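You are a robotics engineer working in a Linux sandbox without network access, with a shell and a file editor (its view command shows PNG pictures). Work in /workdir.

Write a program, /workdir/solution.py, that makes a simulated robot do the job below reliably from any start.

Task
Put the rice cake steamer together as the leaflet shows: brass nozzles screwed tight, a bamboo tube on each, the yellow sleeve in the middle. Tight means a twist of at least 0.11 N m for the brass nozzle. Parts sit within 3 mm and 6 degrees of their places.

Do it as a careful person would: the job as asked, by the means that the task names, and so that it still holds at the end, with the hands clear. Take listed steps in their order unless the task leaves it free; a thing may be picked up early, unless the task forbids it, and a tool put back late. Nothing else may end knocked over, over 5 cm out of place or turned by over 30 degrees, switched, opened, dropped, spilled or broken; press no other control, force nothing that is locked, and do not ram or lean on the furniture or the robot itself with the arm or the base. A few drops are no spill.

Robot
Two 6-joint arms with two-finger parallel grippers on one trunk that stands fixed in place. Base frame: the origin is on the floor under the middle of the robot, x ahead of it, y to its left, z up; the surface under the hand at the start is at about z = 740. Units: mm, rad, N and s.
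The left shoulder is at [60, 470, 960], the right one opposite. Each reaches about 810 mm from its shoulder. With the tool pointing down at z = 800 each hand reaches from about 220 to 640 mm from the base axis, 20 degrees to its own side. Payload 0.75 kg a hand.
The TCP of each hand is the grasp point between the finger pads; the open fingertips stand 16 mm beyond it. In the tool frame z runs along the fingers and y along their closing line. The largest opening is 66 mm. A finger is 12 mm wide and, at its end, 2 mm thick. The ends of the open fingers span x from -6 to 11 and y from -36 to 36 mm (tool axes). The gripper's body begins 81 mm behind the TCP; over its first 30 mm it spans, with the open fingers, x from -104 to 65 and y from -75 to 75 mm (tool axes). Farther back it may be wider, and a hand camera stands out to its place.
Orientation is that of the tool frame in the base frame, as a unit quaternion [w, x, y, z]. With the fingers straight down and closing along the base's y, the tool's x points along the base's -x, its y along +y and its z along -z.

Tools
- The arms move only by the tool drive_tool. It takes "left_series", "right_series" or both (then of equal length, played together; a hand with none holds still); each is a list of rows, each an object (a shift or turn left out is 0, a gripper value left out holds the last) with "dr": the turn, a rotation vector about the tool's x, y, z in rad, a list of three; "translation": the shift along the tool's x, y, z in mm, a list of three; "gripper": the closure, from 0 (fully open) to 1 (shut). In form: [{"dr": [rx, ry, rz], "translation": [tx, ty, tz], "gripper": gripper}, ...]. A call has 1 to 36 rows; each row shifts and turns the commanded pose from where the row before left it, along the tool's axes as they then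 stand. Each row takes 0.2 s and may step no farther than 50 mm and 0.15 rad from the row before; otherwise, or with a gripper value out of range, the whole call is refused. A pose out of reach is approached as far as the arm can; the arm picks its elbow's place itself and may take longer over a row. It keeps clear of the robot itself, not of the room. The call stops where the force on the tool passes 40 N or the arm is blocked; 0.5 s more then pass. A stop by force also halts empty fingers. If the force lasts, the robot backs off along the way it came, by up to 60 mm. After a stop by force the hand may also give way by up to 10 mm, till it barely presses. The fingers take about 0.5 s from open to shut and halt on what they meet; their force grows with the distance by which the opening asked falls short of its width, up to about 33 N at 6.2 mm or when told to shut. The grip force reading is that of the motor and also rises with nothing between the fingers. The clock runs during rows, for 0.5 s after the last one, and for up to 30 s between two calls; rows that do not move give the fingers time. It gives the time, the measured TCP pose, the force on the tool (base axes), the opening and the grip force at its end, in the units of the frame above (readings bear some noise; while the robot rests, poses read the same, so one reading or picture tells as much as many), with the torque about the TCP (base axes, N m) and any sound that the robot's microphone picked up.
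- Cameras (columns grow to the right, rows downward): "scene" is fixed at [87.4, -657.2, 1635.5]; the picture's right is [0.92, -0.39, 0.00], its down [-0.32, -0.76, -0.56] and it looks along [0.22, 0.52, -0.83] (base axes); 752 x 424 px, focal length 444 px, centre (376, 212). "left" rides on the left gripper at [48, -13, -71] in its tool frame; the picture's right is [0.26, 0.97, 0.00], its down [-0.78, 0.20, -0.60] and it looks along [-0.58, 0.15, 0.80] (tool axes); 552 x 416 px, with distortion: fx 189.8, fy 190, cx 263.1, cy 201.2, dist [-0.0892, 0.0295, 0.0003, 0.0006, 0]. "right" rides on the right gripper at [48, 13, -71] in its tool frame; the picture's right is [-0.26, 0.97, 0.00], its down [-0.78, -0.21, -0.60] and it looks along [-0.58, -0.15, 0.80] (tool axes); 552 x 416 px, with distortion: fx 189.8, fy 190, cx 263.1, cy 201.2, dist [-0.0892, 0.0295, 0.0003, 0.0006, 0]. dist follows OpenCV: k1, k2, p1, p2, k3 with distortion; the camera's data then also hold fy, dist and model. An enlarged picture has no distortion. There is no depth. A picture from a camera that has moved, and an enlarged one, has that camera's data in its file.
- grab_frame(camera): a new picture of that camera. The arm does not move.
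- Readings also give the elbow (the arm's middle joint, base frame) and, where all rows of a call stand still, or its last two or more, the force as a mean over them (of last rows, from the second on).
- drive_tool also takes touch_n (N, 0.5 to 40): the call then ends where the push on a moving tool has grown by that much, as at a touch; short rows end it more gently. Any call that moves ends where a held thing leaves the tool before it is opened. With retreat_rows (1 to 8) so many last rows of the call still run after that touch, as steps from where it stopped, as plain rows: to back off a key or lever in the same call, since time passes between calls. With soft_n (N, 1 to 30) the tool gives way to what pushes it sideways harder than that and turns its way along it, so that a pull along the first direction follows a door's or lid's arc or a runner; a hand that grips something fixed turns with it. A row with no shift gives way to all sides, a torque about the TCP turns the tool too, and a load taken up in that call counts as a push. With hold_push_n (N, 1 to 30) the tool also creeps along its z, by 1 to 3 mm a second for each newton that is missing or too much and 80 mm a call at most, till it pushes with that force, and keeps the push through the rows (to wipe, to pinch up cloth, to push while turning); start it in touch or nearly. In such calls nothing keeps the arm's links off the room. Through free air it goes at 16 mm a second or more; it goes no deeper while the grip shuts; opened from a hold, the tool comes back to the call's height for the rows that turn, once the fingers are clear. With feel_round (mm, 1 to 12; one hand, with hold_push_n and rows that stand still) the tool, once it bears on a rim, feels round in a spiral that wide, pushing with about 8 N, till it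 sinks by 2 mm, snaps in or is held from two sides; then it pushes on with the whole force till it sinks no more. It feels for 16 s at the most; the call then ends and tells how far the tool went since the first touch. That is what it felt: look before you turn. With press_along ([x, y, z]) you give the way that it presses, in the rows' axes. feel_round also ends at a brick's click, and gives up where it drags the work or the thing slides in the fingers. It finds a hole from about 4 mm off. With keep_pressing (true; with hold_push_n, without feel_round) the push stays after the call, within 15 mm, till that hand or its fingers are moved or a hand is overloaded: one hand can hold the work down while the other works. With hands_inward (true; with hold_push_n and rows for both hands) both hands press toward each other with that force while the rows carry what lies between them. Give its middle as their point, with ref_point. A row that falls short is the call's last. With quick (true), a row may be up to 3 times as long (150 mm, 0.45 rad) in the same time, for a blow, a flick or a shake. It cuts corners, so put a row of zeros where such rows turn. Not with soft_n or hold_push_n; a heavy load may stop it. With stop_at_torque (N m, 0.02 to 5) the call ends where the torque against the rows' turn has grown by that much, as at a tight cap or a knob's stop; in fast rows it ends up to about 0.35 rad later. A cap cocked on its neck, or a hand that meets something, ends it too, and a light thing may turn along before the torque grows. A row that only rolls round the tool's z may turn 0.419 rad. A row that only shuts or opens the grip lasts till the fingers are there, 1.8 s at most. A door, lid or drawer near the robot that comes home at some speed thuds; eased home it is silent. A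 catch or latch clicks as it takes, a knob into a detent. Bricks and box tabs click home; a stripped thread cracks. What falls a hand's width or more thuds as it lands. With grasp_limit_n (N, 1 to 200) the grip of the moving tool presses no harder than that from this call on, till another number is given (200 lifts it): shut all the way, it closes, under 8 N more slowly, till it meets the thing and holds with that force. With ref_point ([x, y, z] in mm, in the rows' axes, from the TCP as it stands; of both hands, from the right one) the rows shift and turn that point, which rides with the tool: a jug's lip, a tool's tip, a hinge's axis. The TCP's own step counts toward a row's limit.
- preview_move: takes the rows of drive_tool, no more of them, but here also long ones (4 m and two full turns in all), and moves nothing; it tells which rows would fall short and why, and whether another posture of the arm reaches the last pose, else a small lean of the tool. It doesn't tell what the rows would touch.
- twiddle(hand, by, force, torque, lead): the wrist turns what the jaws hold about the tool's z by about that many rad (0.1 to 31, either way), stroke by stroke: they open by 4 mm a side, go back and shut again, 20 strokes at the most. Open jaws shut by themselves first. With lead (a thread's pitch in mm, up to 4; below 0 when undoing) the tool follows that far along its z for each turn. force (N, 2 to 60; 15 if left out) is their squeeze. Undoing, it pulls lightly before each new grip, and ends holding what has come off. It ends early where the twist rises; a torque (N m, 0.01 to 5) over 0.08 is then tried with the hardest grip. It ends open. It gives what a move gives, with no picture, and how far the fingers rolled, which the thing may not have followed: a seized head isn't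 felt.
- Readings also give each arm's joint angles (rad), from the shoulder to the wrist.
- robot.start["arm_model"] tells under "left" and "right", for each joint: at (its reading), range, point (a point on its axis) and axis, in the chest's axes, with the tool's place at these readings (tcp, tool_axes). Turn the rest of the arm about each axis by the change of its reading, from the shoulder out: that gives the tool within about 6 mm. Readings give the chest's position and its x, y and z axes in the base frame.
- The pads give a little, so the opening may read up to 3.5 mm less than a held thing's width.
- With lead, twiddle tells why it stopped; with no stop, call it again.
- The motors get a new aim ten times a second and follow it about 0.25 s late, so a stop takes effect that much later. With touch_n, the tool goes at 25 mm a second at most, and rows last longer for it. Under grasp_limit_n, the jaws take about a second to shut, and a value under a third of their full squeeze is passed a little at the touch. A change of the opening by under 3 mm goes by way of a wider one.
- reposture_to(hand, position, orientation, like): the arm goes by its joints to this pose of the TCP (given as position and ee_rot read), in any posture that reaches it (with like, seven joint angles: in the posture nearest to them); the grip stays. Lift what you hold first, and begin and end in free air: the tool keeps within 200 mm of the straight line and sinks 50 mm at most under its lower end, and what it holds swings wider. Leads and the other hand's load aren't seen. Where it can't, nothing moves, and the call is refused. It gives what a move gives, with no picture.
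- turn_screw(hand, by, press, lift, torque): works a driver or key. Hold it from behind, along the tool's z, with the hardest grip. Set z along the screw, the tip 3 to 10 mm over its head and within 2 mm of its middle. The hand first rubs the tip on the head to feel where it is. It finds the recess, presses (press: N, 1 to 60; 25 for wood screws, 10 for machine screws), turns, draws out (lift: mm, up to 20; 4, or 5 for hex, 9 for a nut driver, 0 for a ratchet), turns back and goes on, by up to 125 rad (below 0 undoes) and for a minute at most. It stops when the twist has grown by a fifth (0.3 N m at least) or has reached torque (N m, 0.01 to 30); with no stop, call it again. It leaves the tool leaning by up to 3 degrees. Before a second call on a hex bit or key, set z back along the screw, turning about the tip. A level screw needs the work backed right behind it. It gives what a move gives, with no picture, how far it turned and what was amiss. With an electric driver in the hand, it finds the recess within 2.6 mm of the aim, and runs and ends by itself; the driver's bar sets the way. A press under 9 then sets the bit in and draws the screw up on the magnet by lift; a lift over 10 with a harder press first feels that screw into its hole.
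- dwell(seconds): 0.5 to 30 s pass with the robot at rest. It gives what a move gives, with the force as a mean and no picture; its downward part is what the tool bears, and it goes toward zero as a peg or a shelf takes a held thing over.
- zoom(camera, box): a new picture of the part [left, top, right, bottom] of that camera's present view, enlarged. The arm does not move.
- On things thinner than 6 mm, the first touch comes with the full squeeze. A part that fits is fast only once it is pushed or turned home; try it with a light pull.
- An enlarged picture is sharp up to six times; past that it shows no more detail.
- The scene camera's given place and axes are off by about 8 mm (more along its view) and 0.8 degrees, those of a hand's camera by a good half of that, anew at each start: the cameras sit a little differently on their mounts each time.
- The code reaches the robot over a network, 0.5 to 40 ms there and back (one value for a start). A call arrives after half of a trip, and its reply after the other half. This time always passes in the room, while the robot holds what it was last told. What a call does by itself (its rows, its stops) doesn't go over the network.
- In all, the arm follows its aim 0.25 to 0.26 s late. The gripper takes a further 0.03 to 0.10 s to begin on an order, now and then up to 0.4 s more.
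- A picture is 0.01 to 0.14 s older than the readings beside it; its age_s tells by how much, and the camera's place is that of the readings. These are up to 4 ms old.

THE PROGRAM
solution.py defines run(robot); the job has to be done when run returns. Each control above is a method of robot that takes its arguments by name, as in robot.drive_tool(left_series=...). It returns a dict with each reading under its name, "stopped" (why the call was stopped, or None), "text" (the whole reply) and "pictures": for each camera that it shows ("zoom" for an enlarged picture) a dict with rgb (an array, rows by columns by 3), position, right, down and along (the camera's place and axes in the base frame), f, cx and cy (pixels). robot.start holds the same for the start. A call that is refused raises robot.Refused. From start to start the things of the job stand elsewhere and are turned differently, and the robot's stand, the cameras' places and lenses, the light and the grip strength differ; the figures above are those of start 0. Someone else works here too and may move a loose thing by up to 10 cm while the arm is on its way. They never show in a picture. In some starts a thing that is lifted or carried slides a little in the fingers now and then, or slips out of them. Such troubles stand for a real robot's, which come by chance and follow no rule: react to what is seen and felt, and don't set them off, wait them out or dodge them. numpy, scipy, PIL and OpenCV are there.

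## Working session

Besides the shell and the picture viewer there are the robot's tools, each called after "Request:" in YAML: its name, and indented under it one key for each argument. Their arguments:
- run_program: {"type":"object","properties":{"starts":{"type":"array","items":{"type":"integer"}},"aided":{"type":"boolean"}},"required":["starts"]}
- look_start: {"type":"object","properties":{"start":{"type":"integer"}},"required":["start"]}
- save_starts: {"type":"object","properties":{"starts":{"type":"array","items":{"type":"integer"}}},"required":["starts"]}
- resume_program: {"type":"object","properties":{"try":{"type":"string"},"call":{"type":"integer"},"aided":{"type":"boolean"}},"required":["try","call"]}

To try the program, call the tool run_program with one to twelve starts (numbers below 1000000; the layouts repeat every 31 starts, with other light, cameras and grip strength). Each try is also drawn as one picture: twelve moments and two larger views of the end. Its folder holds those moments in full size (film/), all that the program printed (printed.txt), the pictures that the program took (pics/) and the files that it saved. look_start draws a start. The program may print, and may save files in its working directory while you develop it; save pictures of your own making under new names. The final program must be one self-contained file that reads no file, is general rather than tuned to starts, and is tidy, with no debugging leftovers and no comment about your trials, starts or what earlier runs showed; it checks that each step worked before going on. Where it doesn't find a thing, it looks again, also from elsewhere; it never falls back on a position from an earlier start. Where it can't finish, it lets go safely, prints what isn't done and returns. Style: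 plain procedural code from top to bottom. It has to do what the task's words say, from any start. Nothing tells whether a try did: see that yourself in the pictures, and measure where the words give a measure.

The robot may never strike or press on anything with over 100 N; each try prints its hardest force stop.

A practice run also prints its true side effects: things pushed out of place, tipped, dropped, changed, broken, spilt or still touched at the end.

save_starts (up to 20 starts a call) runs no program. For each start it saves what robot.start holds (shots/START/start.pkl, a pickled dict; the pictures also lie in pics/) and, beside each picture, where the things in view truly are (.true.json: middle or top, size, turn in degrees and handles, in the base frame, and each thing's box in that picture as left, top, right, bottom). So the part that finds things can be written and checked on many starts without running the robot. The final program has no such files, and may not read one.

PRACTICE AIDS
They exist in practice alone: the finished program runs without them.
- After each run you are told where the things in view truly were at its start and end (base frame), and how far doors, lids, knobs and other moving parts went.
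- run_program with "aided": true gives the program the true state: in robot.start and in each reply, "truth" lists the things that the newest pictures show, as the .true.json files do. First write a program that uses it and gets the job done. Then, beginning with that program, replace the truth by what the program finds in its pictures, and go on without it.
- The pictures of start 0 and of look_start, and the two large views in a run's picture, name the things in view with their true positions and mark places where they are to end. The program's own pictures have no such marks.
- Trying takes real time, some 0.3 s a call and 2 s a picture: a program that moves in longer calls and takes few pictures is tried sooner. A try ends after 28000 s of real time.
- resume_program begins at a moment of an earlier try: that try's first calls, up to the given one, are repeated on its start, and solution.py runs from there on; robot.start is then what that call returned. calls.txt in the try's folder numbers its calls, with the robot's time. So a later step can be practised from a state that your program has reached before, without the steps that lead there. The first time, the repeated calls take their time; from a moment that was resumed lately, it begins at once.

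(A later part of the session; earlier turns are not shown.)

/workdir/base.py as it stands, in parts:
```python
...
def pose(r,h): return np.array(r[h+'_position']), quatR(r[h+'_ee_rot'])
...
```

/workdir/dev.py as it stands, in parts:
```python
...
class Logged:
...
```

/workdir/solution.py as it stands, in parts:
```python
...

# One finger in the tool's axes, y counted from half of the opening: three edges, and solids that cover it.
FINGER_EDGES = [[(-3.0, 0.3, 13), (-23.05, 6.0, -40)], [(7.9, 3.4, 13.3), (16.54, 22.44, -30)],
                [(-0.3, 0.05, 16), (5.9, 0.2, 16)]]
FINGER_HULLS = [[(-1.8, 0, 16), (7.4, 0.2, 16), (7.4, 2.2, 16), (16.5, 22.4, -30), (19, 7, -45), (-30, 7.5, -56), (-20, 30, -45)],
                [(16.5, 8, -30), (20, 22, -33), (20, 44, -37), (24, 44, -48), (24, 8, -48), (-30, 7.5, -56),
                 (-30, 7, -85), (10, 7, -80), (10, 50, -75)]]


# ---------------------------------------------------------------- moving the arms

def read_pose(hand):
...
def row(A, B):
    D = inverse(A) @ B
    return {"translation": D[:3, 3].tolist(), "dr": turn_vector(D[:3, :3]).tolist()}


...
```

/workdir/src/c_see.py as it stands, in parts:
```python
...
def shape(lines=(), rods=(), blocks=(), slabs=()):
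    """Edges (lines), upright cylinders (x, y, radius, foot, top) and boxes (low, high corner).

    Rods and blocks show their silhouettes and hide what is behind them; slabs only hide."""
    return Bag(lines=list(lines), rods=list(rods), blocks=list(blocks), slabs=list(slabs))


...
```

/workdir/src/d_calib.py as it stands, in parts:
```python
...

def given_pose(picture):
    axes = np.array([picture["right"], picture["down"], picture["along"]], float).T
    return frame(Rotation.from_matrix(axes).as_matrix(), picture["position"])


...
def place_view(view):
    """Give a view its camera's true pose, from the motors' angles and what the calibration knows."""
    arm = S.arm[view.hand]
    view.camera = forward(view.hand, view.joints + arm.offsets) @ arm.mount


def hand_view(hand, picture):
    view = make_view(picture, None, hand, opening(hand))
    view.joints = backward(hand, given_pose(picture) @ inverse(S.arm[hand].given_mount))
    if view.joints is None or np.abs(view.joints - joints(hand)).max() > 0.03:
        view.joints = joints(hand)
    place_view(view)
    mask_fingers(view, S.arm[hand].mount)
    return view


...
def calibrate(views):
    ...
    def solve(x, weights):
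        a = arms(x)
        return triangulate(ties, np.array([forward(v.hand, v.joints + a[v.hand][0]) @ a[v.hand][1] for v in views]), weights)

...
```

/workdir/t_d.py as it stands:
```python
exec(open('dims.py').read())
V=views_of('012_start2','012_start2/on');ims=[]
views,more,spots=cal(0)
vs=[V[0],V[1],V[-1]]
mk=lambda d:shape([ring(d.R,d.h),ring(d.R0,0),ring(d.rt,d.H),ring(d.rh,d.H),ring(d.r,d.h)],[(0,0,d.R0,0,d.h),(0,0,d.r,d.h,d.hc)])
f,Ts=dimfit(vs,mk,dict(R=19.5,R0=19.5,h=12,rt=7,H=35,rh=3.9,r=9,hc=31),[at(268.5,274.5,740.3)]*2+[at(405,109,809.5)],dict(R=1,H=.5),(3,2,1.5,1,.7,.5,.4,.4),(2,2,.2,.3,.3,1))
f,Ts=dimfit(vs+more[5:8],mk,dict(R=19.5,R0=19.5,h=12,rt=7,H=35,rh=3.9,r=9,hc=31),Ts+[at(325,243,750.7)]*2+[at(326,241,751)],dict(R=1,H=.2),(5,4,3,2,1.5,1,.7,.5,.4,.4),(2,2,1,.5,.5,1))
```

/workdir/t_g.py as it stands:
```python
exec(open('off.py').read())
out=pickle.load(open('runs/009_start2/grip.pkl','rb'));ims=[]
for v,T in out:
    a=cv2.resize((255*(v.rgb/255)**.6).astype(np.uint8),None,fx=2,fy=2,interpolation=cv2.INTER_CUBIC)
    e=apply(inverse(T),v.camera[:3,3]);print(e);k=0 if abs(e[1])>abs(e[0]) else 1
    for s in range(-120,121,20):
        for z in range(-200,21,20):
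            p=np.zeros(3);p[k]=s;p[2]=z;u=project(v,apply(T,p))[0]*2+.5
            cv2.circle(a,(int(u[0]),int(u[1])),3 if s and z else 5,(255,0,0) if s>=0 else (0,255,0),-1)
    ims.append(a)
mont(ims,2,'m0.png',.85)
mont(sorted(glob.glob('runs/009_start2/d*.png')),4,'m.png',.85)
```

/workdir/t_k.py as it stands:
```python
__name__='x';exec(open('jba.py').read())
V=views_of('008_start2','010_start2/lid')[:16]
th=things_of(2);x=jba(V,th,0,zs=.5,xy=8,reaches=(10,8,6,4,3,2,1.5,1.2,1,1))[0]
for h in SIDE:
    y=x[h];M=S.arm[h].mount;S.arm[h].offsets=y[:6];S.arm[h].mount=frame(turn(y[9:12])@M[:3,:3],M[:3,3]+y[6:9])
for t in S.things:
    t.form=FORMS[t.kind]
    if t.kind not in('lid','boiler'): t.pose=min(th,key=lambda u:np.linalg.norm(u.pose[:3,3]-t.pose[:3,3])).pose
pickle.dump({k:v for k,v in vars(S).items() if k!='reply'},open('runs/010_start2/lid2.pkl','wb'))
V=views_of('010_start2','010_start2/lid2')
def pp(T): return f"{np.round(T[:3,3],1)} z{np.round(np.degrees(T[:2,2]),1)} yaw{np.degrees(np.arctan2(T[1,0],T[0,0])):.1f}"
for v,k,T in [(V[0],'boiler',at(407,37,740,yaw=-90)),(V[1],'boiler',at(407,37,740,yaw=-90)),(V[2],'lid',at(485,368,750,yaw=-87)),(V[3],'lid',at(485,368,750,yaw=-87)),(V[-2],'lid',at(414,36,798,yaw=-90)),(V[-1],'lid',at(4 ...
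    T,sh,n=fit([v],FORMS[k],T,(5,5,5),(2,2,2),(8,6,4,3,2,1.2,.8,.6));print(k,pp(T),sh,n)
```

View /workdir/m.png

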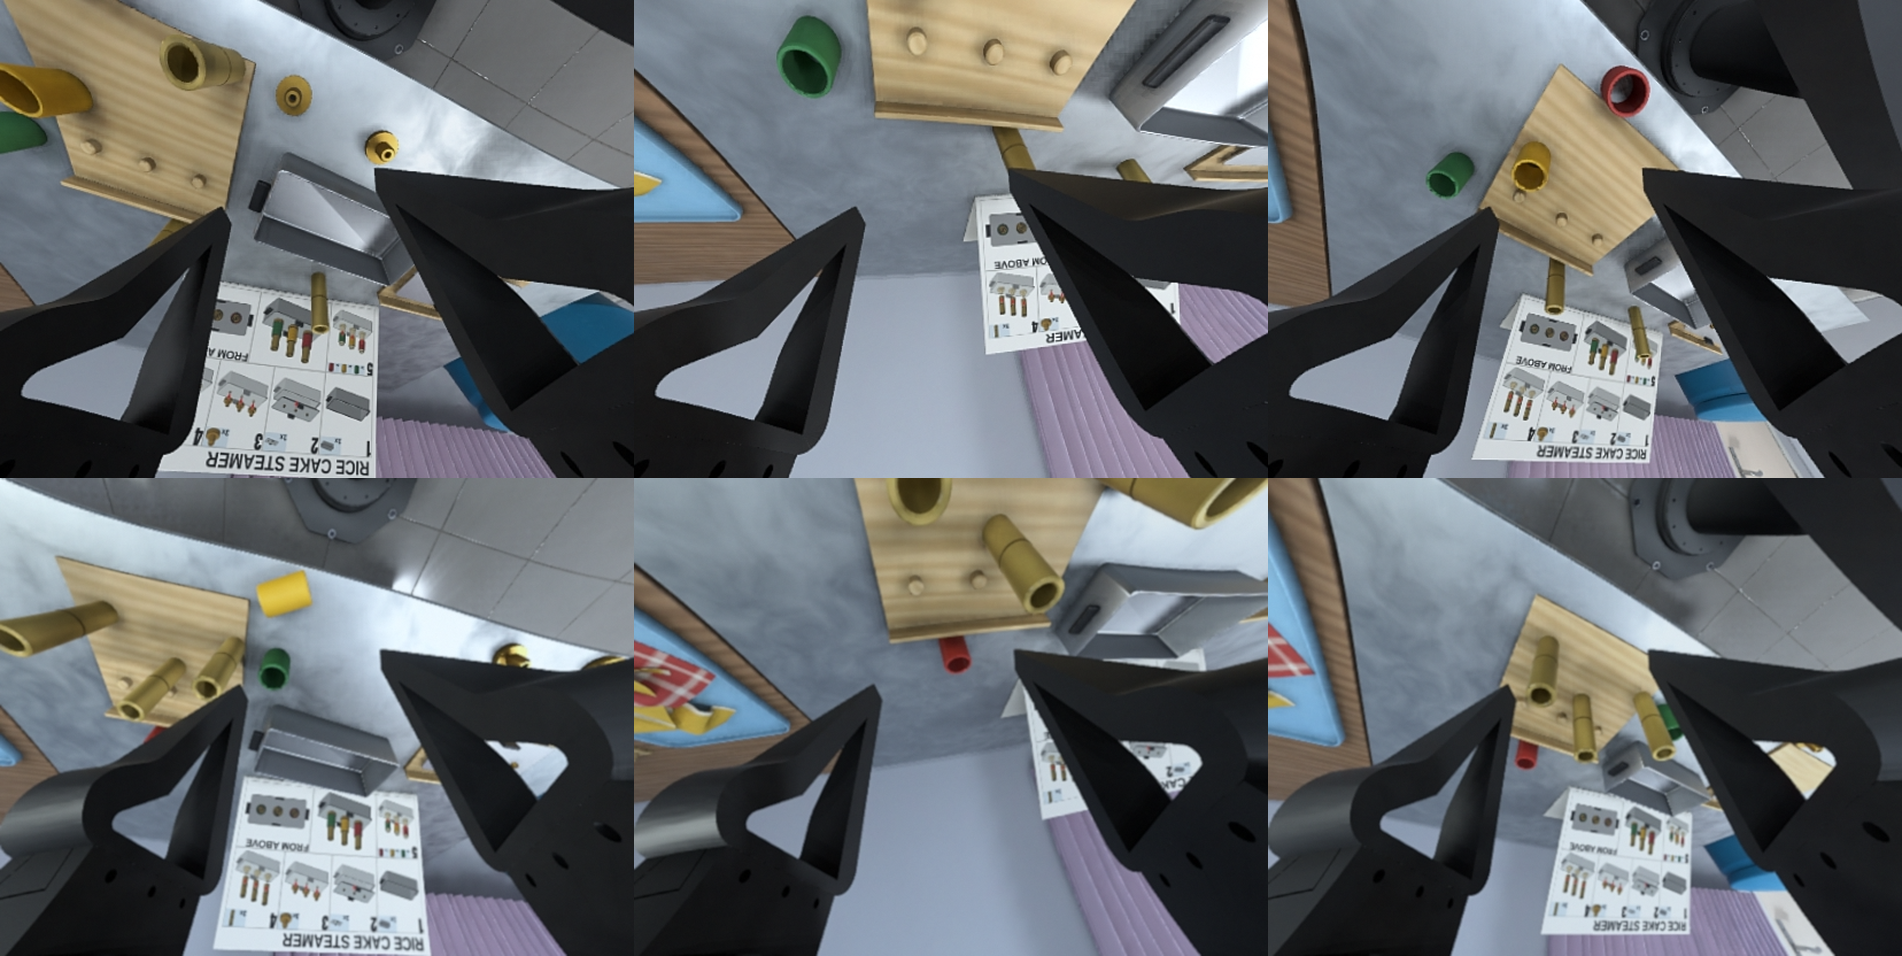

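```bash
cd /workdir; mkdir -p old; cp -r src old/src1; cp xlib.py exp.py off.py dev.py old/; mv t_b*.py t_c*.py t_d.py t_f*.py t_g.py t_j.py t_k.py t_mont.py t_v.py t_z.py ba.py base.py kin.py sfm.py obs*.pkl old/; rm src/*
cat > src/a_core.py <<'EOF'
"""Puts the rice cake steamer together: lid, three screwed nozzles, three tubes, three sleeves.

The hand cameras first calibrate the arms and find the parts. Every part is measured again just
before it is gripped, while it is held, and after it is let go. Lengths are in mm, angles in rad.
"""
from types import SimpleNamespace as Bag

import cv2
import numpy as np
from scipy.spatial.transform import Rotation

S = Bag()  # the robot, its last reply, and what is known of the arms and of the things
X, Y, Z = np.eye(3)


class Trouble(Exception):
    """A step didn't go as it should."""


# ---------------------------------------------------------------- poses, as 4 x 4 matrices or arrays of them

def unit(v):
    return v / np.linalg.norm(v, axis=-1, keepdims=True)


def length(v):
    return np.linalg.norm(v, axis=-1)


def at(p):
    p = np.asarray(p, float)
    T = np.zeros(p.shape[:-1] + (4, 4)) + np.eye(4)
    T[..., :3, 3] = p
    return T


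def about(axis, angle):
    """A turn about X, Y or Z."""
    k = int(np.argmax(axis))
    i, j = (k + 1) % 3, (k + 2) % 3
    T = np.zeros(np.shape(angle) + (4, 4)) + np.eye(4)
    T[..., i, i] = T[..., j, j] = np.cos(angle)
    T[..., j, i], T[..., i, j] = np.sin(angle), -np.sin(angle)
    return T


def frame(R, p):
    T = at(p)
    T[..., :3, :3] = R
    return T


def turn(vector):
    return cv2.Rodrigues(np.asarray(vector, float))[0]


def turn_vector(R):
    return Rotation.from_matrix(R).as_rotvec()


def place(T):
    return T[..., :3, 3]


def apply(T, points):
    return points @ np.swapaxes(T[..., :3, :3], -1, -2) + (place(T) if T.ndim == 2 else place(T)[..., None, :])


def inverse(T):
    return np.linalg.inv(T)


def between(A, B, share):
    R = A[:3, :3] @ turn(share * turn_vector(A[:3, :3].T @ B[:3, :3]))
    return frame(R, place(A) + share * (place(B) - place(A)))


def gap(A, B):
    """The distance and the angle between two poses."""
    return length(place(A) - place(B)), length(turn_vector(A[:3, :3].T @ B[:3, :3]))


def tilt_of(T):
    return np.arccos(np.clip(T[..., 2, 2], -1, 1))


def yaw_of(T):
    return np.arctan2(T[..., 1, 0], T[..., 0, 0])


def pointing(p, heading=0.0, lean=0.0):
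    """A tool pose with the fingers down, leaning toward the heading; the camera looks that way too."""
    return at(p) @ about(Z, heading) @ about(Y, np.pi - np.asarray(lean))


def grid(*axes):
    return np.stack(np.meshgrid(*axes, indexing="ij"), -1).reshape(-1, len(axes)).astype(float)


# ---------------------------------------------------------------- the arms

SIDE = {"left": 1, "right": -1}
ELBOW_OFFSET, UPPER_ARM, FOREARM, HAND, WIDEST = 59.55, 300.0, 300.0, 199.7, 66.0
JOINT_LOW = np.array([-2.2, -1.5, 0.42, -2.7, 0.22, -2.95])
JOINT_HIGH = np.array([2.2, 1.17, 2.7, 2.7, 2.1, 2.95])


def shoulder(hand):
    return np.array([60.0, SIDE[hand] * 470.0, 960.0])


def forward(hand, q):
    s, q = -SIDE[hand], np.moveaxis(q, -1, 0)
    elbow = at(shoulder(hand)) @ about(Z, s * q[0]) @ about(Y, q[1]) @ at([ELBOW_OFFSET, 0, UPPER_ARM])
    wrist = elbow @ about(Y, q[2]) @ at(FOREARM * Z)
    return wrist @ about(Z, s * q[3]) @ about(Y, q[4]) @ about(Z, s * q[5]) @ at(HAND * Z)


def backward(hand, T):
    """The joint angles of tool poses; NaN where the arm is too short."""
    s, w = -SIDE[hand], place(T) - HAND * T[..., :3, 2] - shoulder(hand)
    upper, span = np.hypot(ELBOW_OFFSET, UPPER_ARM), length(w)
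    span = np.where((span > 100) & (span < upper + FOREARM), span, np.nan)
    waist, slope = np.arctan2(w[..., 1], w[..., 0]), np.arctan2(length(w[..., :2]), w[..., 2])
    first = slope - np.arccos((upper**2 + span**2 - FOREARM**2) / (2 * upper * span))
    first -= np.arctan2(ELBOW_OFFSET, UPPER_ARM)
    second = slope + np.arccos((FOREARM**2 + span**2 - upper**2) / (2 * FOREARM * span))
    M = about(Y, -second) @ about(Z, -waist) @ T
    return np.stack([s * waist, first, second - first, s * np.arctan2(M[..., 1, 2], M[..., 0, 2]),
                     tilt_of(M), s * np.arctan2(M[..., 2, 1], -M[..., 2, 0])], -1)


def slack(hand, q):
    """How far true joint angles are from the nearest limit; below 0 if out of reach."""
    q = q - S.arm[hand].offsets
    return np.nan_to_num(np.minimum(q - JOINT_LOW, JOINT_HIGH - q).min(-1), nan=-1)
EOF
cat > src/b_move.py <<'EOF'


# ---------------------------------------------------------------- moving the soft arms

JOINT_BAND = np.array([0.0013, 0.0105, 0.0033, 0.003, 0.0015, 0.0015])  # half of the friction's dead band
JOINT_STILL = np.array([0.0005, 0.0007, 0.001, 0.004, 0.004, 0.006])


def read_pose(hand):
    w, x, y, z = S.reply[hand + "_ee_rot"]
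    return frame(Rotation.from_quat([x, y, z, w]).as_matrix(), S.reply[hand + "_position"])


def motors(hand):
    """The motors' angles, refined by the finer reading of the tool's pose."""
    coarse = np.array(S.reply[hand + "_joint angles"])[[0, 1, 3, 4, 5, 6]]
    fine = backward(hand, read_pose(hand))
    return fine if np.abs(fine - coarse).max() < 0.02 else coarse


def joints(hand):
    return motors(hand) + S.arm[hand].offsets


def tool(hand):
    """Where the tool truly is."""
    return forward(hand, joints(hand))


def opening(hand):
    return S.reply[hand + "_opening"]


def forget_aim(hand):
    """At the start and after a stop, the robot's aim lies where the arm stands."""
    arm = S.arm[hand]
    arm.aim, arm.sag, arm.way = motors(hand), np.zeros(6), np.zeros(6)


def send(hand, rows, **options):
    for k in range(0, len(rows), 36):
        S.reply = S.robot.drive_tool(**{hand + "_series": rows[k:k + 36]}, **options)
        if S.reply["stopped"] or "out of reach" in S.reply["text"]:
            forget_aim(hand)
            raise Trouble(f"the {hand} arm " + ("was stopped" if S.reply["stopped"] else "fell short"))


def drive(hand, path):
    """Drive through true joint angles. Each joint's aim leads by its sag and by its friction band."""
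    arm = S.arm[hand]
    if np.isnan(path).any() or slack(hand, path).min() < min(-0.06, slack(hand, joints(hand)) - 0.02):
        raise Trouble(f"a pose is out of the {hand} arm's reach")
    last = turned = motors(hand)
    aim, way, lead, rows = arm.aim, arm.way, arm.aim - last, []
    for q in path - arm.offsets:
        moving = np.abs(q - last) > JOINT_STILL
        flips = moving & (np.sign(q - last) != way)
        way = np.where(moving, np.sign(q - last), way)
        lead = np.where(flips, arm.sag + way * JOINT_BAND, lead)
        turned, last = np.where(flips, last, turned), np.where(moving, q, last)
        A, B = forward(hand, aim), forward(hand, last + lead)
        far, angle = gap(A, B)
        n = int(max(far / 48, angle / 0.145)) + 1
        for k in range(n):
            step = inverse(between(A, B, k / n)) @ between(A, B, (k + 1) / n)
            rows.append({"translation": place(step).tolist(), "dr": turn_vector(step[:3, :3]).tolist()})
        aim = last + lead
    send(hand, rows + [{}])
    q = motors(hand)
    if np.abs(aim - q).max() > 0.25:
        forget_aim(hand)
        raise Trouble(f"the {hand} arm didn't get where it was sent")
    arm.sag = np.where((q - turned) * way > 0.003, aim - q - way * JOINT_BAND, arm.sag)
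    arm.aim, arm.way = aim, way


def step_to(hand, T):
    drive(hand, backward(hand, T[None]))


def eased(rows):
    """Shares of a way, one for each row, that begin and end gently."""
    n = max(1, int(np.ceil(rows)))
    steps = np.ones(n) if n < 3 else np.r_[0.3, 0.7, np.ones(n - 2), 0.7, 0.3]
    return np.cumsum(steps) / steps.sum()


def line(hand, T, speed=80):
    """Move straight to a pose."""
    A = tool(hand)
    far, angle = gap(A, T)
    drive(hand, backward(hand, np.array([between(A, T, s) for s in eased(max(far, 300 * angle) / (0.2 * speed))])))


def rise(hand, height, speed=80):
    line(hand, at(height * Z) @ tool(hand), speed)


def settle(hand, T, point=np.zeros(3), within=0.6, rounds=6):
    """Correct what the soft joints leave over, till a point of the tool's frame is where T has it."""
    for _ in range(rounds):
        A = tool(hand)
        miss, askew = apply(T, point) - apply(A, point), gap(A, T)[1] > 0.015
        if length(miss * [1, 1, 0.5]) < within and not askew:
            return
        step_to(hand, T if askew else at(0.9 * miss) @ A)


def roll(hand, angle):
    """Turn the last joint alone."""
    n = int(np.ceil(abs(angle) / 0.41))
    send(hand, [{"dr": [0, 0, float(angle / n)]}] * n + [{}])
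    S.arm[hand].aim[5] -= SIDE[hand] * angle
    S.arm[hand].way[5] = np.sign(-SIDE[hand] * angle)


def jaws(hand, width):
    send(hand, [{"gripper": float(1 - min(width, WIDEST) / WIDEST)}])


def swing_path(hand, a, b, speed=180):
    """Joint angles from a to b, one set for each row."""
    tips = place(forward(hand, a + np.linspace(0, 1, 7)[:, None] * (b - a)))
    rows = max(length(np.diff(tips, axis=0)).sum() / (0.2 * speed), np.abs(b - a).max() / (0.2 * speed / 270))
    return a + eased(rows)[:, None] * (b - a)
EOF
python - <<'EOF'
s=open('old/src1/c_see.py').read()
open('src/c_see.py','w').write(s)
s=open('old/src1/d_calib.py').read()
s=s.replace('''def given_pose''','''# One finger in the tool's axes, y counted from half of the opening: three edges, and solids that cover it.
FINGER_EDGES = [[(-3.0, 0.3, 13), (-23.05, 6.0, -40)], [(7.9, 3.4, 13.3), (16.54, 22.44, -30)],
                [(-0.3, 0.05, 16), (5.9, 0.2, 16)]]
FINGER_HULLS = [[(-1.8, 0, 16), (7.4, 0.2, 16), (7.4, 2.2, 16), (16.5, 22.4, -30), (19, 7, -45), (-30, 7.5, -56),
                 (-20, 30, -45)],
                [(16.5, 8, -30), (20, 22, -33), (20, 44, -37), (24, 44, -48), (24, 8, -48), (-30, 7.5, -56),
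                 (-30, 7, -85), (10, 7, -80), (10, 50, -75)]]


def given_pose''')
s=s.replace("if view.joints is None or np.abs(view.joints - joints(hand)).max() > 0.03:\n        view.joints = joints(hand)","if not np.abs(view.joints - motors(hand)).max() < 0.03:\n        view.joints = motors(hand)")
s=s.replace("view.joints","view.motors").replace("v.joints","v.motors")
open('src/d_calib.py','w').write(s)
EOF
cp old/src1/e_parts.py src/e_parts.py
cat > exp.py <<'EOF'
SURVEY = [(250, 180, 1020, -20, 0), (340, 70, 960, -35, 0), (455, 30, 960, -25, 25), (470, 170, 990, 15, 20), (570, 300, 960, -85, 5),
          (450, 330, 950, -20, 25), (470, 470, 960, 10, 20), (330, 480, 980, 25, 5), (330, 330, 950, -50, 5), (250, 470, 1050, 0, 0)]
def run(robot):
    S.robot=Logged(robot);S.reply=robot.start
    S.arm={h:Bag(offsets=np.zeros(6)) for h in SIDE}
    for h in SIDE: forget_aim(h)
    def go(h,x,y,z,hd,ln):
        drive(h,swing_path(h,joints(h),backward(h,pointing([x,y*SIDE[h],z],np.radians(hd*SIDE[h]),np.radians(ln)))))
    go('right',*SURVEY[-1])
    for h in SIDE:
        for p in SURVEY:
            go(h,*p);S.reply=S.robot.dwell(seconds=.5);S.robot.grab_frame(camera=h)
EOF
echo 'cd /workdir; cat src/*.py dev.py exp.py > solution.py' > build.sh; sh build.sh
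python - <<'EOF'
exec(open('solution.py').read())
S.arm={h:Bag(offsets=np.zeros(6)) for h in SIDE}
for x,y,z,hd,ln in SURVEY:
    T=pointing([x,y,z],np.radians(hd),np.radians(ln));q=backward('left',T);print(q,slack('left',q).round(2),np.abs(forward('left',q)-T).max().round(6))
EOF
```

```text
[ 0.99 -0.03  1.74 -0.    1.43  0.64] 0.67 0.0
[ 0.96  0.48  1.22 -0.    1.44  0.35] 0.66 0.0
[ 0.9   0.59  1.1  -0.22  1.07  0.54] 0.58 0.0
[ 0.75  0.4   1.3  -0.31  1.27  1.07] 0.77 0.0
[ 0.29  0.66  0.92  0.08  1.53 -1.19] 0.5 0.0
[ 0.34 -0.    2.02  0.    0.69 -0.01] 0.47 0.0
[ 0.03  0.02  1.93 -0.09  0.85  0.26] 0.63 0.0
[-0.01 -0.31  2.16 -0.04  1.2   0.44] 0.54 0.0
[ 0.46 -0.16  2.13  0.04  1.09 -0.43] 0.57 0.0
[-0.   -0.56  2.12 -0.    1.59 -0.  ] 0.51 0.0
```

Request:
run_program:
  starts: [0,1,2,4,5,6,7,8,9,11,14,15]

```text
start 0: the program ran to its end; ended at 78 s after 61 calls; force stops 0; side effects: none; picture: runs/020_start0/film.png
truly, at the start (base frame, mm): steamer boiler middle [482.0, -120.0, 772.0], turned -92.0 degrees; steamer lid middle [468.0, 167.0, 764.0], turned -91.0 degrees; bamboo tube middle [584.0, -67.0, 795.0], turned -109.0 degrees; red rattan sleeve middle [263.0, -498.0, 767.0], turned 151.0 degrees; bamboo tube middle [255.0, -321.0, 795.0], turned 163.0 degrees; yellow rattan sleeve middle [347.0, -390.0, 777.0], turned 43.0 degrees; bamboo tube middle [352.0, -229.0, 795.0], turned 83.0 degrees; green rattan sleeve middle [360.0, -456.0, 777.0], turned -171.0 degrees; brass nozzle middle [332.0, 350.0, 757.0], turned 132.0 degrees; brass nozzle middle [313.0, 54.0, 767.0], turned -86.0 degrees; brass nozzle middle [323.0, 243.0, 767.0], turned -180.0 degrees; nozzle board middle [428.0, 168.0, 756.0], turned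 -91.0 degrees; tube board middle [391.0, -428.0, 756.0], turned -86.0 degrees
truly, at the end (base frame, mm): steamer boiler middle [482.0, -120.0, 772.0], turned -92.0 degrees; steamer lid middle [468.0, 167.0, 764.0], turned -91.0 degrees; bamboo tube middle [584.0, -67.0, 795.0], turned -109.0 degrees; red rattan sleeve middle [263.0, -498.0, 767.0], turned 151.0 degrees; bamboo tube middle [255.0, -321.0, 795.0], turned 163.0 degrees; yellow rattan sleeve middle [347.0, -390.0, 777.0], turned 43.0 degrees; bamboo tube middle [352.0, -229.0, 795.0], turned 83.0 degrees; green rattan sleeve middle [360.0, -456.0, 777.0], turned -171.0 degrees; brass nozzle middle [332.0, 350.0, 757.0], turned 132.0 degrees; brass nozzle middle [313.0, 54.0, 767.0], turned -86.0 degrees; brass nozzle middle [323.0, 243.0, 767.0], turned -180.0 degrees; tube board middle [391.0, -428.0, 756.0], turned -86.0 degrees

start 1: the program ran to its end; ended at 79 s after 61 calls; force stops 0; side effects: none; picture: runs/020_start1/film.png
truly, at the start (base frame, mm): steamer boiler middle [476.0, 26.0, 772.0], turned -8.0 degrees; steamer lid middle [504.0, 327.0, 764.0], turned -93.0 degrees; bamboo tube middle [591.0, -113.0, 795.0], turned -98.0 degrees; red rattan sleeve middle [439.0, -155.0, 777.0], turned -91.0 degrees; bamboo tube middle [388.0, -288.0, 805.0], turned 9.0 degrees; yellow rattan sleeve middle [527.0, -408.0, 767.0], turned 136.0 degrees; bamboo tube middle [501.0, -90.0, 754.0], turned -156.0 degrees; green rattan sleeve middle [329.0, -208.0, 767.0], turned 57.0 degrees; brass nozzle middle [309.0, 190.0, 757.0], turned -71.0 degrees; brass nozzle middle [331.0, 467.0, 763.0], turned -163.0 degrees; brass nozzle middle [313.0, 265.0, 757.0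], turned -58.0 degrees; nozzle board middle [464.0, 329.0, 756.0], turned -93.0 degrees; tube board middle [460.0, -255.0, 756.0], turned -90.0 degrees; steamer leaflet middle [771.0, 2.0, 873.0], turned -102.0 degrees
truly, at the end (base frame, mm): steamer boiler middle [476.0, 26.0, 772.0], turned -8.0 degrees; steamer lid middle [504.0, 327.0, 764.0], turned -93.0 degrees; bamboo tube middle [591.0, -113.0, 795.0], turned -98.0 degrees; red rattan sleeve middle [439.0, -155.0, 777.0], turned -91.0 degrees; bamboo tube middle [388.0, -288.0, 805.0], turned 9.0 degrees; yellow rattan sleeve middle [527.0, -408.0, 767.0], turned 136.0 degrees; bamboo tube middle [501.0, -90.0, 754.0], turned -156.0 degrees; green rattan sleeve middle [329.0, -208.0, 767.0], turned 57.0 degrees; brass nozzle middle [309.0, 190.0, 757.0], turned -71.0 degrees; brass nozzle middle [331.0, 467.0, 763.0], turned -163.0 degrees; brass nozzle middle [313.0, 265.0, 757.0], turned -58.0 degrees; nozzle board middle [464.0, 329.0, 756.0], turned -93.0 degrees; tube board middle [460.0, -255.0, 756.0], turned -90.0 degrees

start 2: the program ran to its end; ended at 79 s after 61 calls; force stops 0; side effects: none; picture: runs/020_start2/film.png
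truly, at the start (base frame, mm): steamer boiler middle [451.0, 20.0, 772.0], turned -32.0 degrees; steamer lid middle [485.0, 368.0, 764.0], turned -87.0 degrees; bamboo tube middle [307.0, -293.0, 805.0], turned -106.0 degrees; red rattan sleeve middle [316.0, -223.0, 777.0], turned -105.0 degrees; bamboo tube middle [476.0, -253.0, 805.0], turned -54.0 degrees; yellow rattan sleeve middle [373.0, -407.0, 767.0], turned 173.0 degrees; bamboo tube middle [359.0, -148.0, 805.0], turned -47.0 degrees; green rattan sleeve middle [555.0, -220.0, 767.0], turned 2.0 degrees; brass nozzle middle [273.0, 273.0, 757.0], turned -99.0 degrees; brass nozzle middle [332.0, 418.0, 767.0], turned -165.0 degrees; brass nozzle middle [586.0, 182.0, 757.0], turned -76.0 degrees; tube board middle [403.0, -242.0, 756.0], turned -90.0 degrees; nozzle board middle [445.0, 366.0, 756.0], turned -87.0 degrees
truly, at the end (base frame, mm): steamer boiler middle [451.0, 20.0, 772.0], turned -32.0 degrees; steamer lid middle [485.0, 368.0, 764.0], turned -87.0 degrees; bamboo tube middle [307.0, -293.0, 805.0], turned -106.0 degrees; red rattan sleeve middle [316.0, -223.0, 777.0], turned -105.0 degrees; bamboo tube middle [476.0, -253.0, 805.0], turned -54.0 degrees; yellow rattan sleeve middle [373.0, -407.0, 767.0], turned 173.0 degrees; bamboo tube middle [359.0, -148.0, 805.0], turned -47.0 degrees; green rattan sleeve middle [555.0, -220.0, 767.0], turned 2.0 degrees; brass nozzle middle [273.0, 273.0, 757.0], turned -99.0 degrees; brass nozzle middle [332.0, 418.0, 767.0], turned -165.0 degrees; brass nozzle middle [586.0, 182.0, 757.0], turned -76.0 degrees; nozzle board middle [445.0, 366.0, 756.0], turned -87.0 degrees; tube board middle [403.0, -242.0, 756.0], turned -90.0 degrees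; red tea towel middle [452.0, -746.0, 762.0]

start 4: the program ran to its end; ended at 79 s after 61 calls; force stops 0; side effects: none; picture: runs/020_start4/film.png
truly, at the start (base frame, mm): steamer boiler middle [567.0, 34.0, 772.0], turned -179.0 degrees; steamer lid middle [547.0, 293.0, 764.0], turned -84.0 degrees; bamboo tube middle [676.0, -218.0, 795.0], turned 32.0 degrees; red rattan sleeve middle [442.0, -94.0, 767.0], turned 139.0 degrees; bamboo tube middle [480.0, -314.0, 805.0], turned -79.0 degrees; yellow rattan sleeve middle [379.0, -270.0, 767.0], turned 83.0 degrees; bamboo tube middle [463.0, -166.0, 795.0], turned 15.0 degrees; green rattan sleeve middle [493.0, -439.0, 767.0], turned 95.0 degrees; brass nozzle middle [398.0, 306.0, 767.0], turned -178.0 degrees; brass nozzle middle [401.0, 425.0, 764.0], turned 128.0 degrees; brass nozzle middle [378.0, 137.0, 762.0], turned -132.0 degrees; tube board middle [510.0, -305.0, 756.0], turned -90.0 degrees
truly, at the end (base frame, mm): steamer boiler middle [567.0, 34.0, 772.0], turned -179.0 degrees; steamer lid middle [547.0, 293.0, 764.0], turned -84.0 degrees; bamboo tube middle [676.0, -218.0, 795.0], turned 32.0 degrees; red rattan sleeve middle [442.0, -94.0, 767.0], turned 139.0 degrees; bamboo tube middle [480.0, -314.0, 805.0], turned -79.0 degrees; yellow rattan sleeve middle [379.0, -270.0, 767.0], turned 83.0 degrees; bamboo tube middle [463.0, -166.0, 795.0], turned 15.0 degrees; green rattan sleeve middle [493.0, -439.0, 767.0], turned 95.0 degrees; brass nozzle middle [398.0, 306.0, 767.0], turned -178.0 degrees; brass nozzle middle [401.0, 425.0, 764.0], turned 128.0 degrees; brass nozzle middle [378.0, 137.0, 762.0], turned -132.0 degrees; tube board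 middle [510.0, -305.0, 756.0], turned -90.0 degrees; nozzle board middle [507.0, 288.0, 756.0], turned -84.0 degrees

start 5: the program ran to its end; ended at 79 s after 61 calls; force stops 0; side effects: none; picture: runs/020_start5/film.png
truly, at the start (base frame, mm): steamer boiler middle [568.0, 14.0, 772.0], turned -88.0 degrees; steamer lid middle [516.0, 410.0, 764.0], turned -90.0 degrees; bamboo tube middle [450.0, 28.0, 795.0], turned 175.0 degrees; red rattan sleeve middle [435.0, -445.0, 759.0], turned 173.0 degrees; bamboo tube middle [325.0, -100.0, 795.0], turned -109.0 degrees; yellow rattan sleeve middle [337.0, -293.0, 767.0], turned 0.0 degrees; bamboo tube middle [371.0, -172.0, 805.0], turned -170.0 degrees; green rattan sleeve middle [453.0, -298.0, 777.0], turned 76.0 degrees; brass nozzle middle [313.0, 243.0, 762.0], turned 77.0 degrees; brass nozzle middle [347.0, 509.0, 757.0], turned -134.0 degrees; brass nozzle middle [392.0, 50.0, 757.0], turned 42.0 degrees; tube board middle [466.0, -273.0, 756.0], turned -89.0 degrees; nozzle board middle [471.0, 349.0, 756.0], turned -97.0 degrees
truly, at the end (base frame, mm): steamer boiler middle [568.0, 14.0, 772.0], turned -88.0 degrees; steamer lid middle [516.0, 410.0, 764.0], turned -90.0 degrees; bamboo tube middle [450.0, 28.0, 795.0], turned 175.0 degrees; red rattan sleeve middle [435.0, -445.0, 759.0], turned 173.0 degrees; bamboo tube middle [325.0, -100.0, 795.0], turned -109.0 degrees; yellow rattan sleeve middle [337.0, -293.0, 767.0], turned 0.0 degrees; bamboo tube middle [371.0, -172.0, 805.0], turned -170.0 degrees; green rattan sleeve middle [453.0, -298.0, 777.0], turned 76.0 degrees; brass nozzle middle [313.0, 243.0, 762.0], turned 77.0 degrees; brass nozzle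 middle [347.0, 509.0, 757.0], turned -134.0 degrees; brass nozzle middle [392.0, 50.0, 757.0], turned 42.0 degrees; nozzle board middle [471.0, 349.0, 756.0], turned -97.0 degrees; tube board middle [466.0, -273.0, 756.0], turned -89.0 degrees

start 6: the program ran to its end; ended at 81 s after 61 calls; force stops 0; side effects: none; picture: runs/020_start6/film.png
truly, at the start (base frame, mm): steamer boiler middle [436.0, 77.0, 772.0], turned -85.0 degrees; steamer lid middle [383.0, 534.0, 761.0], turned 175.0 degrees; bamboo tube middle [535.0, -234.0, 795.0], turned -93.0 degrees; red rattan sleeve middle [492.0, -121.0, 777.0], turned -45.0 degrees; bamboo tube middle [273.0, -15.0, 795.0], turned 36.0 degrees; yellow rattan sleeve middle [576.0, -90.0, 767.0], turned 174.0 degrees; bamboo tube middle [452.0, -335.0, 795.0], turned -138.0 degrees; green rattan sleeve middle [395.0, -359.0, 767.0], turned -158.0 degrees; brass nozzle middle [301.0, 286.0, 767.0], turned -105.0 degrees; brass nozzle middle [275.0, 409.0, 757.0], turned -169.0 degrees; brass nozzle middle [288.0, 106.0, 757.0], turned 85.0 degrees; tube board middle [410.0, -205.0, 756.0], turned -90.0 degrees
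truly, at the end (base frame, mm): steamer boiler middle [436.0, 77.0, 772.0], turned -85.0 degrees; steamer lid middle [383.0, 534.0, 761.0], turned 175.0 degrees; bamboo tube middle [535.0, -234.0, 795.0], turned -93.0 degrees; red rattan sleeve middle [492.0, -121.0, 777.0], turned -45.0 degrees; bamboo tube middle [273.0, -15.0, 795.0], turned 36.0 degrees; yellow rattan sleeve middle [576.0, -90.0, 767.0], turned 174.0 degrees; bamboo tube middle [452.0, -335.0, 795.0], turned -138.0 degrees; green rattan sleeve middle [395.0, -359.0, 767.0], turned -158.0 degrees; brass nozzle middle [301.0, 286.0, 767.0], turned -105.0 degrees; brass nozzle middle [275.0, 409.0, 757.0], turned -169.0 degrees; brass nozzle middle [288.0, 106.0, 757.0], turned 85.0 degrees; nozzle board middle [420.0, 385.0, 756.0], turned -93.0 degrees; red tea towel middle [452.0, -696.0, 762.0]; tube board middle [410.0, -205.0, 756.0], turned -90.0 degrees

start 7: the program ran to its end; ended at 78 s after 61 calls; force stops 0; side effects: none; picture: runs/020_start7/film.png
truly, at the start (base frame, mm): steamer boiler middle [594.0, 137.0, 772.0], turned -91.0 degrees; steamer lid middle [517.0, 443.0, 764.0], turned -84.0 degrees; bamboo tube middle [313.0, -108.0, 795.0], turned -149.0 degrees; red rattan sleeve middle [418.0, -12.0, 767.0], turned -121.0 degrees; bamboo tube middle [377.0, -123.0, 805.0], turned -10.0 degrees; yellow rattan sleeve middle [352.0, 161.0, 767.0], turned 69.0 degrees; bamboo tube middle [510.0, -323.0, 795.0], turned -148.0 degrees; green rattan sleeve middle [422.0, -202.0, 777.0], turned -116.0 degrees; brass nozzle middle [342.0, 541.0, 767.0], turned 129.0 degrees; brass nozzle middle [329.0, 247.0, 757.0], turned -171.0 degrees; brass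 nozzle middle [393.0, 456.0, 767.0], turned 131.0 degrees; tube board middle [444.0, -141.0, 756.0], turned -89.0 degrees
truly, at the end (base frame, mm): steamer boiler middle [594.0, 137.0, 772.0], turned -91.0 degrees; steamer lid middle [517.0, 443.0, 764.0], turned -84.0 degrees; bamboo tube middle [313.0, -108.0, 795.0], turned -149.0 degrees; red rattan sleeve middle [418.0, -12.0, 767.0], turned -121.0 degrees; bamboo tube middle [377.0, -123.0, 805.0], turned -10.0 degrees; yellow rattan sleeve middle [352.0, 161.0, 767.0], turned 69.0 degrees; bamboo tube middle [510.0, -323.0, 795.0], turned -148.0 degrees; green rattan sleeve middle [422.0, -202.0, 777.0], turned -116.0 degrees; brass nozzle middle [342.0, 541.0, 767.0], turned 129.0 degrees; brass nozzle middle [329.0, 247.0, 757.0], turned -171.0 degrees; brass nozzle middle [393.0, 456.0, 767.0], turned 131.0 degrees; nozzle board middle [477.0, 439.0, 756.0], turned -84.0 degrees; red tea towel middle [502.0, -646.0, 762.0]

start 8: the program ran to its end; ended at 79 s after 61 calls; force stops 0; side effects: none; picture: runs/020_start8/film.png
truly, at the start (base frame, mm): steamer boiler middle [504.0, -15.0, 772.0], turned -85.0 degrees; steamer lid middle [494.0, 313.0, 764.0], turned -81.0 degrees; bamboo tube middle [396.0, 28.0, 795.0], turned 25.0 degrees; red rattan sleeve middle [552.0, -231.0, 767.0], turned 141.0 degrees; bamboo tube middle [304.0, -342.0, 805.0], turned 53.0 degrees; yellow rattan sleeve middle [384.0, -383.0, 777.0], turned 135.0 degrees; bamboo tube middle [339.0, -505.0, 754.0], turned -180.0 degrees; green rattan sleeve middle [347.0, -143.0, 767.0], turned 45.0 degrees; brass nozzle middle [348.0, 259.0, 767.0], turned 105.0 degrees; brass nozzle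 middle [374.0, 166.0, 767.0], turned 42.0 degrees; brass nozzle middle [312.0, 318.0, 763.0], turned 179.0 degrees; tube board middle [397.0, -324.0, 756.0], turned -89.0 degrees; nozzle board middle [455.0, 307.0, 756.0], turned -81.0 degrees
truly, at the end (base frame, mm): steamer boiler middle [504.0, -15.0, 772.0], turned -85.0 degrees; steamer lid middle [494.0, 313.0, 764.0], turned -81.0 degrees; bamboo tube middle [396.0, 28.0, 795.0], turned 25.0 degrees; red rattan sleeve middle [552.0, -231.0, 767.0], turned 141.0 degrees; bamboo tube middle [304.0, -342.0, 805.0], turned 53.0 degrees; yellow rattan sleeve middle [384.0, -383.0, 777.0], turned 135.0 degrees; bamboo tube middle [339.0, -505.0, 754.0], turned -180.0 degrees; green rattan sleeve middle [347.0, -143.0, 767.0], turned 45.0 degrees; brass nozzle middle [348.0, 259.0, 767.0], turned 105.0 degrees; brass nozzle middle [374.0, 166.0, 767.0], turned 42.0 degrees; brass nozzle middle [312.0, 318.0, 763.0], turned 179.0 degrees; tube board middle [397.0, -324.0, 756.0], turned -89.0 degrees; nozzle board middle [455.0, 307.0, 756.0], turned -81.0 degrees

start 9: the program ran to its end; ended at 78 s after 61 calls; force stops 0; side effects: none; picture: runs/020_start9/film.png
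truly, at the start (base frame, mm): steamer boiler middle [571.0, 13.0, 772.0], turned -98.0 degrees; steamer lid middle [525.0, 339.0, 764.0], turned -91.0 degrees; bamboo tube middle [401.0, -326.0, 805.0], turned -19.0 degrees; red rattan sleeve middle [601.0, -278.0, 767.0], turned -54.0 degrees; bamboo tube middle [413.0, -158.0, 805.0], turned -169.0 degrees; yellow rattan sleeve middle [333.0, -102.0, 759.0], turned -151.0 degrees; bamboo tube middle [461.0, -242.0, 805.0], turned -4.0 degrees; green rattan sleeve middle [424.0, -99.0, 767.0], turned 77.0 degrees; brass nozzle middle [323.0, 376.0, 757.0], turned 81.0 degrees; brass nozzle middle [416.0, 157.0, 757.0], turned -31.0 degrees; brass nozzle middle [337.0, 228.0, 757.0], turned -5.0 degrees; tube board middle [460.0, -255.0, 756.0], turned -90.0 degrees; nozzle board middle [485.0, 339.0, 756.0], turned -91.0 degrees
truly, at the end (base frame, mm): steamer boiler middle [571.0, 13.0, 772.0], turned -98.0 degrees; steamer lid middle [525.0, 339.0, 764.0], turned -91.0 degrees; bamboo tube middle [401.0, -326.0, 805.0], turned -19.0 degrees; red rattan sleeve middle [601.0, -278.0, 767.0], turned -54.0 degrees; bamboo tube middle [413.0, -158.0, 805.0], turned -169.0 degrees; yellow rattan sleeve middle [333.0, -102.0, 759.0], turned -151.0 degrees; bamboo tube middle [461.0, -242.0, 805.0], turned -4.0 degrees; green rattan sleeve middle [424.0, -99.0, 767.0], turned 77.0 degrees; brass nozzle middle [323.0, 376.0, 757.0], turned 81.0 degrees; brass nozzle middle [416.0, 157.0, 757.0], turned -31.0 degrees; brass nozzle middle [337.0, 228.0, 757.0], turned -5.0 degrees; nozzle board middle [485.0, 339.0, 756.0], turned -91.0 degrees; tube board middle [460.0, -255.0, 756.0], turned -90.0 degrees

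start 11: the program ran to its end; ended at 78 s after 61 calls; force stops 0; side effects: none; picture: runs/020_start11/film.png
truly, at the start (base frame, mm): steamer boiler middle [506.0, -101.0, 772.0], turned 24.0 degrees; steamer lid middle [530.0, 192.0, 764.0], turned -104.0 degrees; bamboo tube middle [396.0, -312.0, 805.0], turned 54.0 degrees; red rattan sleeve middle [318.0, -354.0, 767.0], turned 142.0 degrees; bamboo tube middle [316.0, -185.0, 795.0], turned 53.0 degrees; yellow rattan sleeve middle [588.0, -345.0, 767.0], turned -167.0 degrees; bamboo tube middle [398.0, -262.0, 805.0], turned -6.0 degrees; green rattan sleeve middle [427.0, -373.0, 777.0], turned -78.0 degrees; brass nozzle middle [452.0, 366.0, 763.0], turned 14.0 degrees; brass nozzle middle [415.0, 267.0, 767.0], turned -99.0 degrees; brass nozzle middle [358.0, 149.0, 767.0], turned -90.0 degrees; tube board middle [455.0, -346.0, 756.0], turned -91.0 degrees; nozzle board middle [491.0, 202.0, 756.0], turned -104.0 degrees
truly, at the end (base frame, mm): steamer boiler middle [506.0, -101.0, 772.0], turned 24.0 degrees; steamer lid middle [530.0, 192.0, 764.0], turned -104.0 degrees; bamboo tube middle [396.0, -312.0, 805.0], turned 54.0 degrees; red rattan sleeve middle [318.0, -354.0, 767.0], turned 142.0 degrees; bamboo tube middle [316.0, -185.0, 795.0], turned 53.0 degrees; yellow rattan sleeve middle [588.0, -345.0, 767.0], turned -167.0 degrees; bamboo tube middle [398.0, -262.0, 805.0], turned -6.0 degrees; green rattan sleeve middle [427.0, -373.0, 777.0], turned -78.0 degrees; brass nozzle middle [452.0, 366.0, 763.0], turned 14.0 degrees; brass nozzle middle [415.0, 267.0, 767.0], turned -99.0 degrees; brass nozzle middle [358.0, 149.0, 767.0], turned -90.0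 degrees; tube board middle [455.0, -346.0, 756.0], turned -91.0 degrees

start 14: the program ran to its end; ended at 78 s after 61 calls; force stops 0; side effects: none; picture: runs/020_start14/film.png
truly, at the start (base frame, mm): steamer boiler middle [540.0, 125.0, 772.0], turned -90.0 degrees; steamer lid middle [532.0, 459.0, 764.0], turned -88.0 degrees; bamboo tube middle [353.0, -292.0, 795.0], turned 55.0 degrees; red rattan sleeve middle [313.0, -59.0, 767.0], turned 116.0 degrees; bamboo tube middle [631.0, 102.0, 795.0], turned 156.0 degrees; yellow rattan sleeve middle [501.0, -325.0, 767.0], turned -74.0 degrees; bamboo tube middle [356.0, -138.0, 805.0], turned 23.0 degrees; green rattan sleeve middle [502.0, -89.0, 777.0], turned 48.0 degrees; brass nozzle middle [391.0, 223.0, 757.0], turned 5.0 degrees; brass nozzle middle [322.0, 562.0, 757.0], turned 2.0 degrees; brass nozzle middle [442.0, 114.0, 757.0], turned -125.0 degrees; tube board middle [455.0, -159.0, 756.0], turned -87.0 degrees; nozzle board middle [492.0, 457.0, 756.0], turned -88.0 degrees; steamer leaflet middle [802.0, 88.0, 873.0], turned -80.0 degrees
truly, at the end (base frame, mm): steamer boiler middle [540.0, 125.0, 772.0], turned -90.0 degrees; steamer lid middle [532.0, 459.0, 764.0], turned -88.0 degrees; bamboo tube middle [353.0, -292.0, 795.0], turned 55.0 degrees; red rattan sleeve middle [313.0, -59.0, 767.0], turned 116.0 degrees; bamboo tube middle [631.0, 102.0, 795.0], turned 156.0 degrees; yellow rattan sleeve middle [501.0, -325.0, 767.0], turned -74.0 degrees; bamboo tube middle [356.0, -138.0, 805.0], turned 23.0 degrees; green rattan sleeve middle [502.0, -89.0, 777.0], turned 48.0 degrees; brass nozzle middle [391.0, 223.0, 757.0], turned 5.0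 degrees; brass nozzle middle [322.0, 562.0, 757.0], turned 2.0 degrees; brass nozzle middle [442.0, 114.0, 757.0], turned -125.0 degrees; nozzle board middle [492.0, 457.0, 756.0], turned -88.0 degrees; red tea towel middle [502.0, -646.0, 762.0]

start 15: the program ran to its end; ended at 79 s after 61 calls; force stops 0; side effects: none; picture: runs/020_start15/film.png
truly, at the start (base frame, mm): steamer boiler middle [505.0, -13.0, 772.0], turned -4.0 degrees; steamer lid middle [517.0, 223.0, 764.0], turned -105.0 degrees; bamboo tube middle [620.0, -245.0, 795.0], turned -153.0 degrees; red rattan sleeve middle [352.0, -436.0, 777.0], turned 102.0 degrees; bamboo tube middle [533.0, -421.0, 805.0], turned 75.0 degrees; yellow rattan sleeve middle [595.0, -397.0, 767.0], turned 57.0 degrees; bamboo tube middle [447.0, -345.0, 805.0], turned -125.0 degrees; green rattan sleeve middle [392.0, -204.0, 767.0], turned 176.0 degrees; brass nozzle middle [396.0, 339.0, 767.0], turned 165.0 degrees; brass nozzle middle [325.0, 227.0, 762.0], turned -83.0 degrees; brass nozzle middle [412.0, -123.0, 757.0], turned -151.0 degrees; nozzle board middle [478.0, 233.0, 756.0], turned -105.0 degrees; tube board middle [460.0, -355.0, 756.0], turned -90.0 degrees
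truly, at the end (base frame, mm): steamer boiler middle [505.0, -13.0, 772.0], turned -4.0 degrees; steamer lid middle [517.0, 223.0, 764.0], turned -105.0 degrees; bamboo tube middle [620.0, -245.0, 795.0], turned -153.0 degrees; red rattan sleeve middle [352.0, -436.0, 777.0], turned 102.0 degrees; bamboo tube middle [533.0, -421.0, 805.0], turned 75.0 degrees; yellow rattan sleeve middle [595.0, -397.0, 767.0], turned 57.0 degrees; bamboo tube middle [447.0, -345.0, 805.0], turned -125.0 degrees; green rattan sleeve middle [392.0, -204.0, 767.0], turned 176.0 degrees; brass nozzle middle [396.0, 339.0, 767.0], turned 165.0 degrees; brass nozzle middle [325.0, 227.0, 762.0], turned -83.0 degrees; brass nozzle middle [412.0, -123.0, 757.0], turned -151.0 degrees; tube board middle [460.0, -355.0, 756.0], turned -90.0 degrees
```

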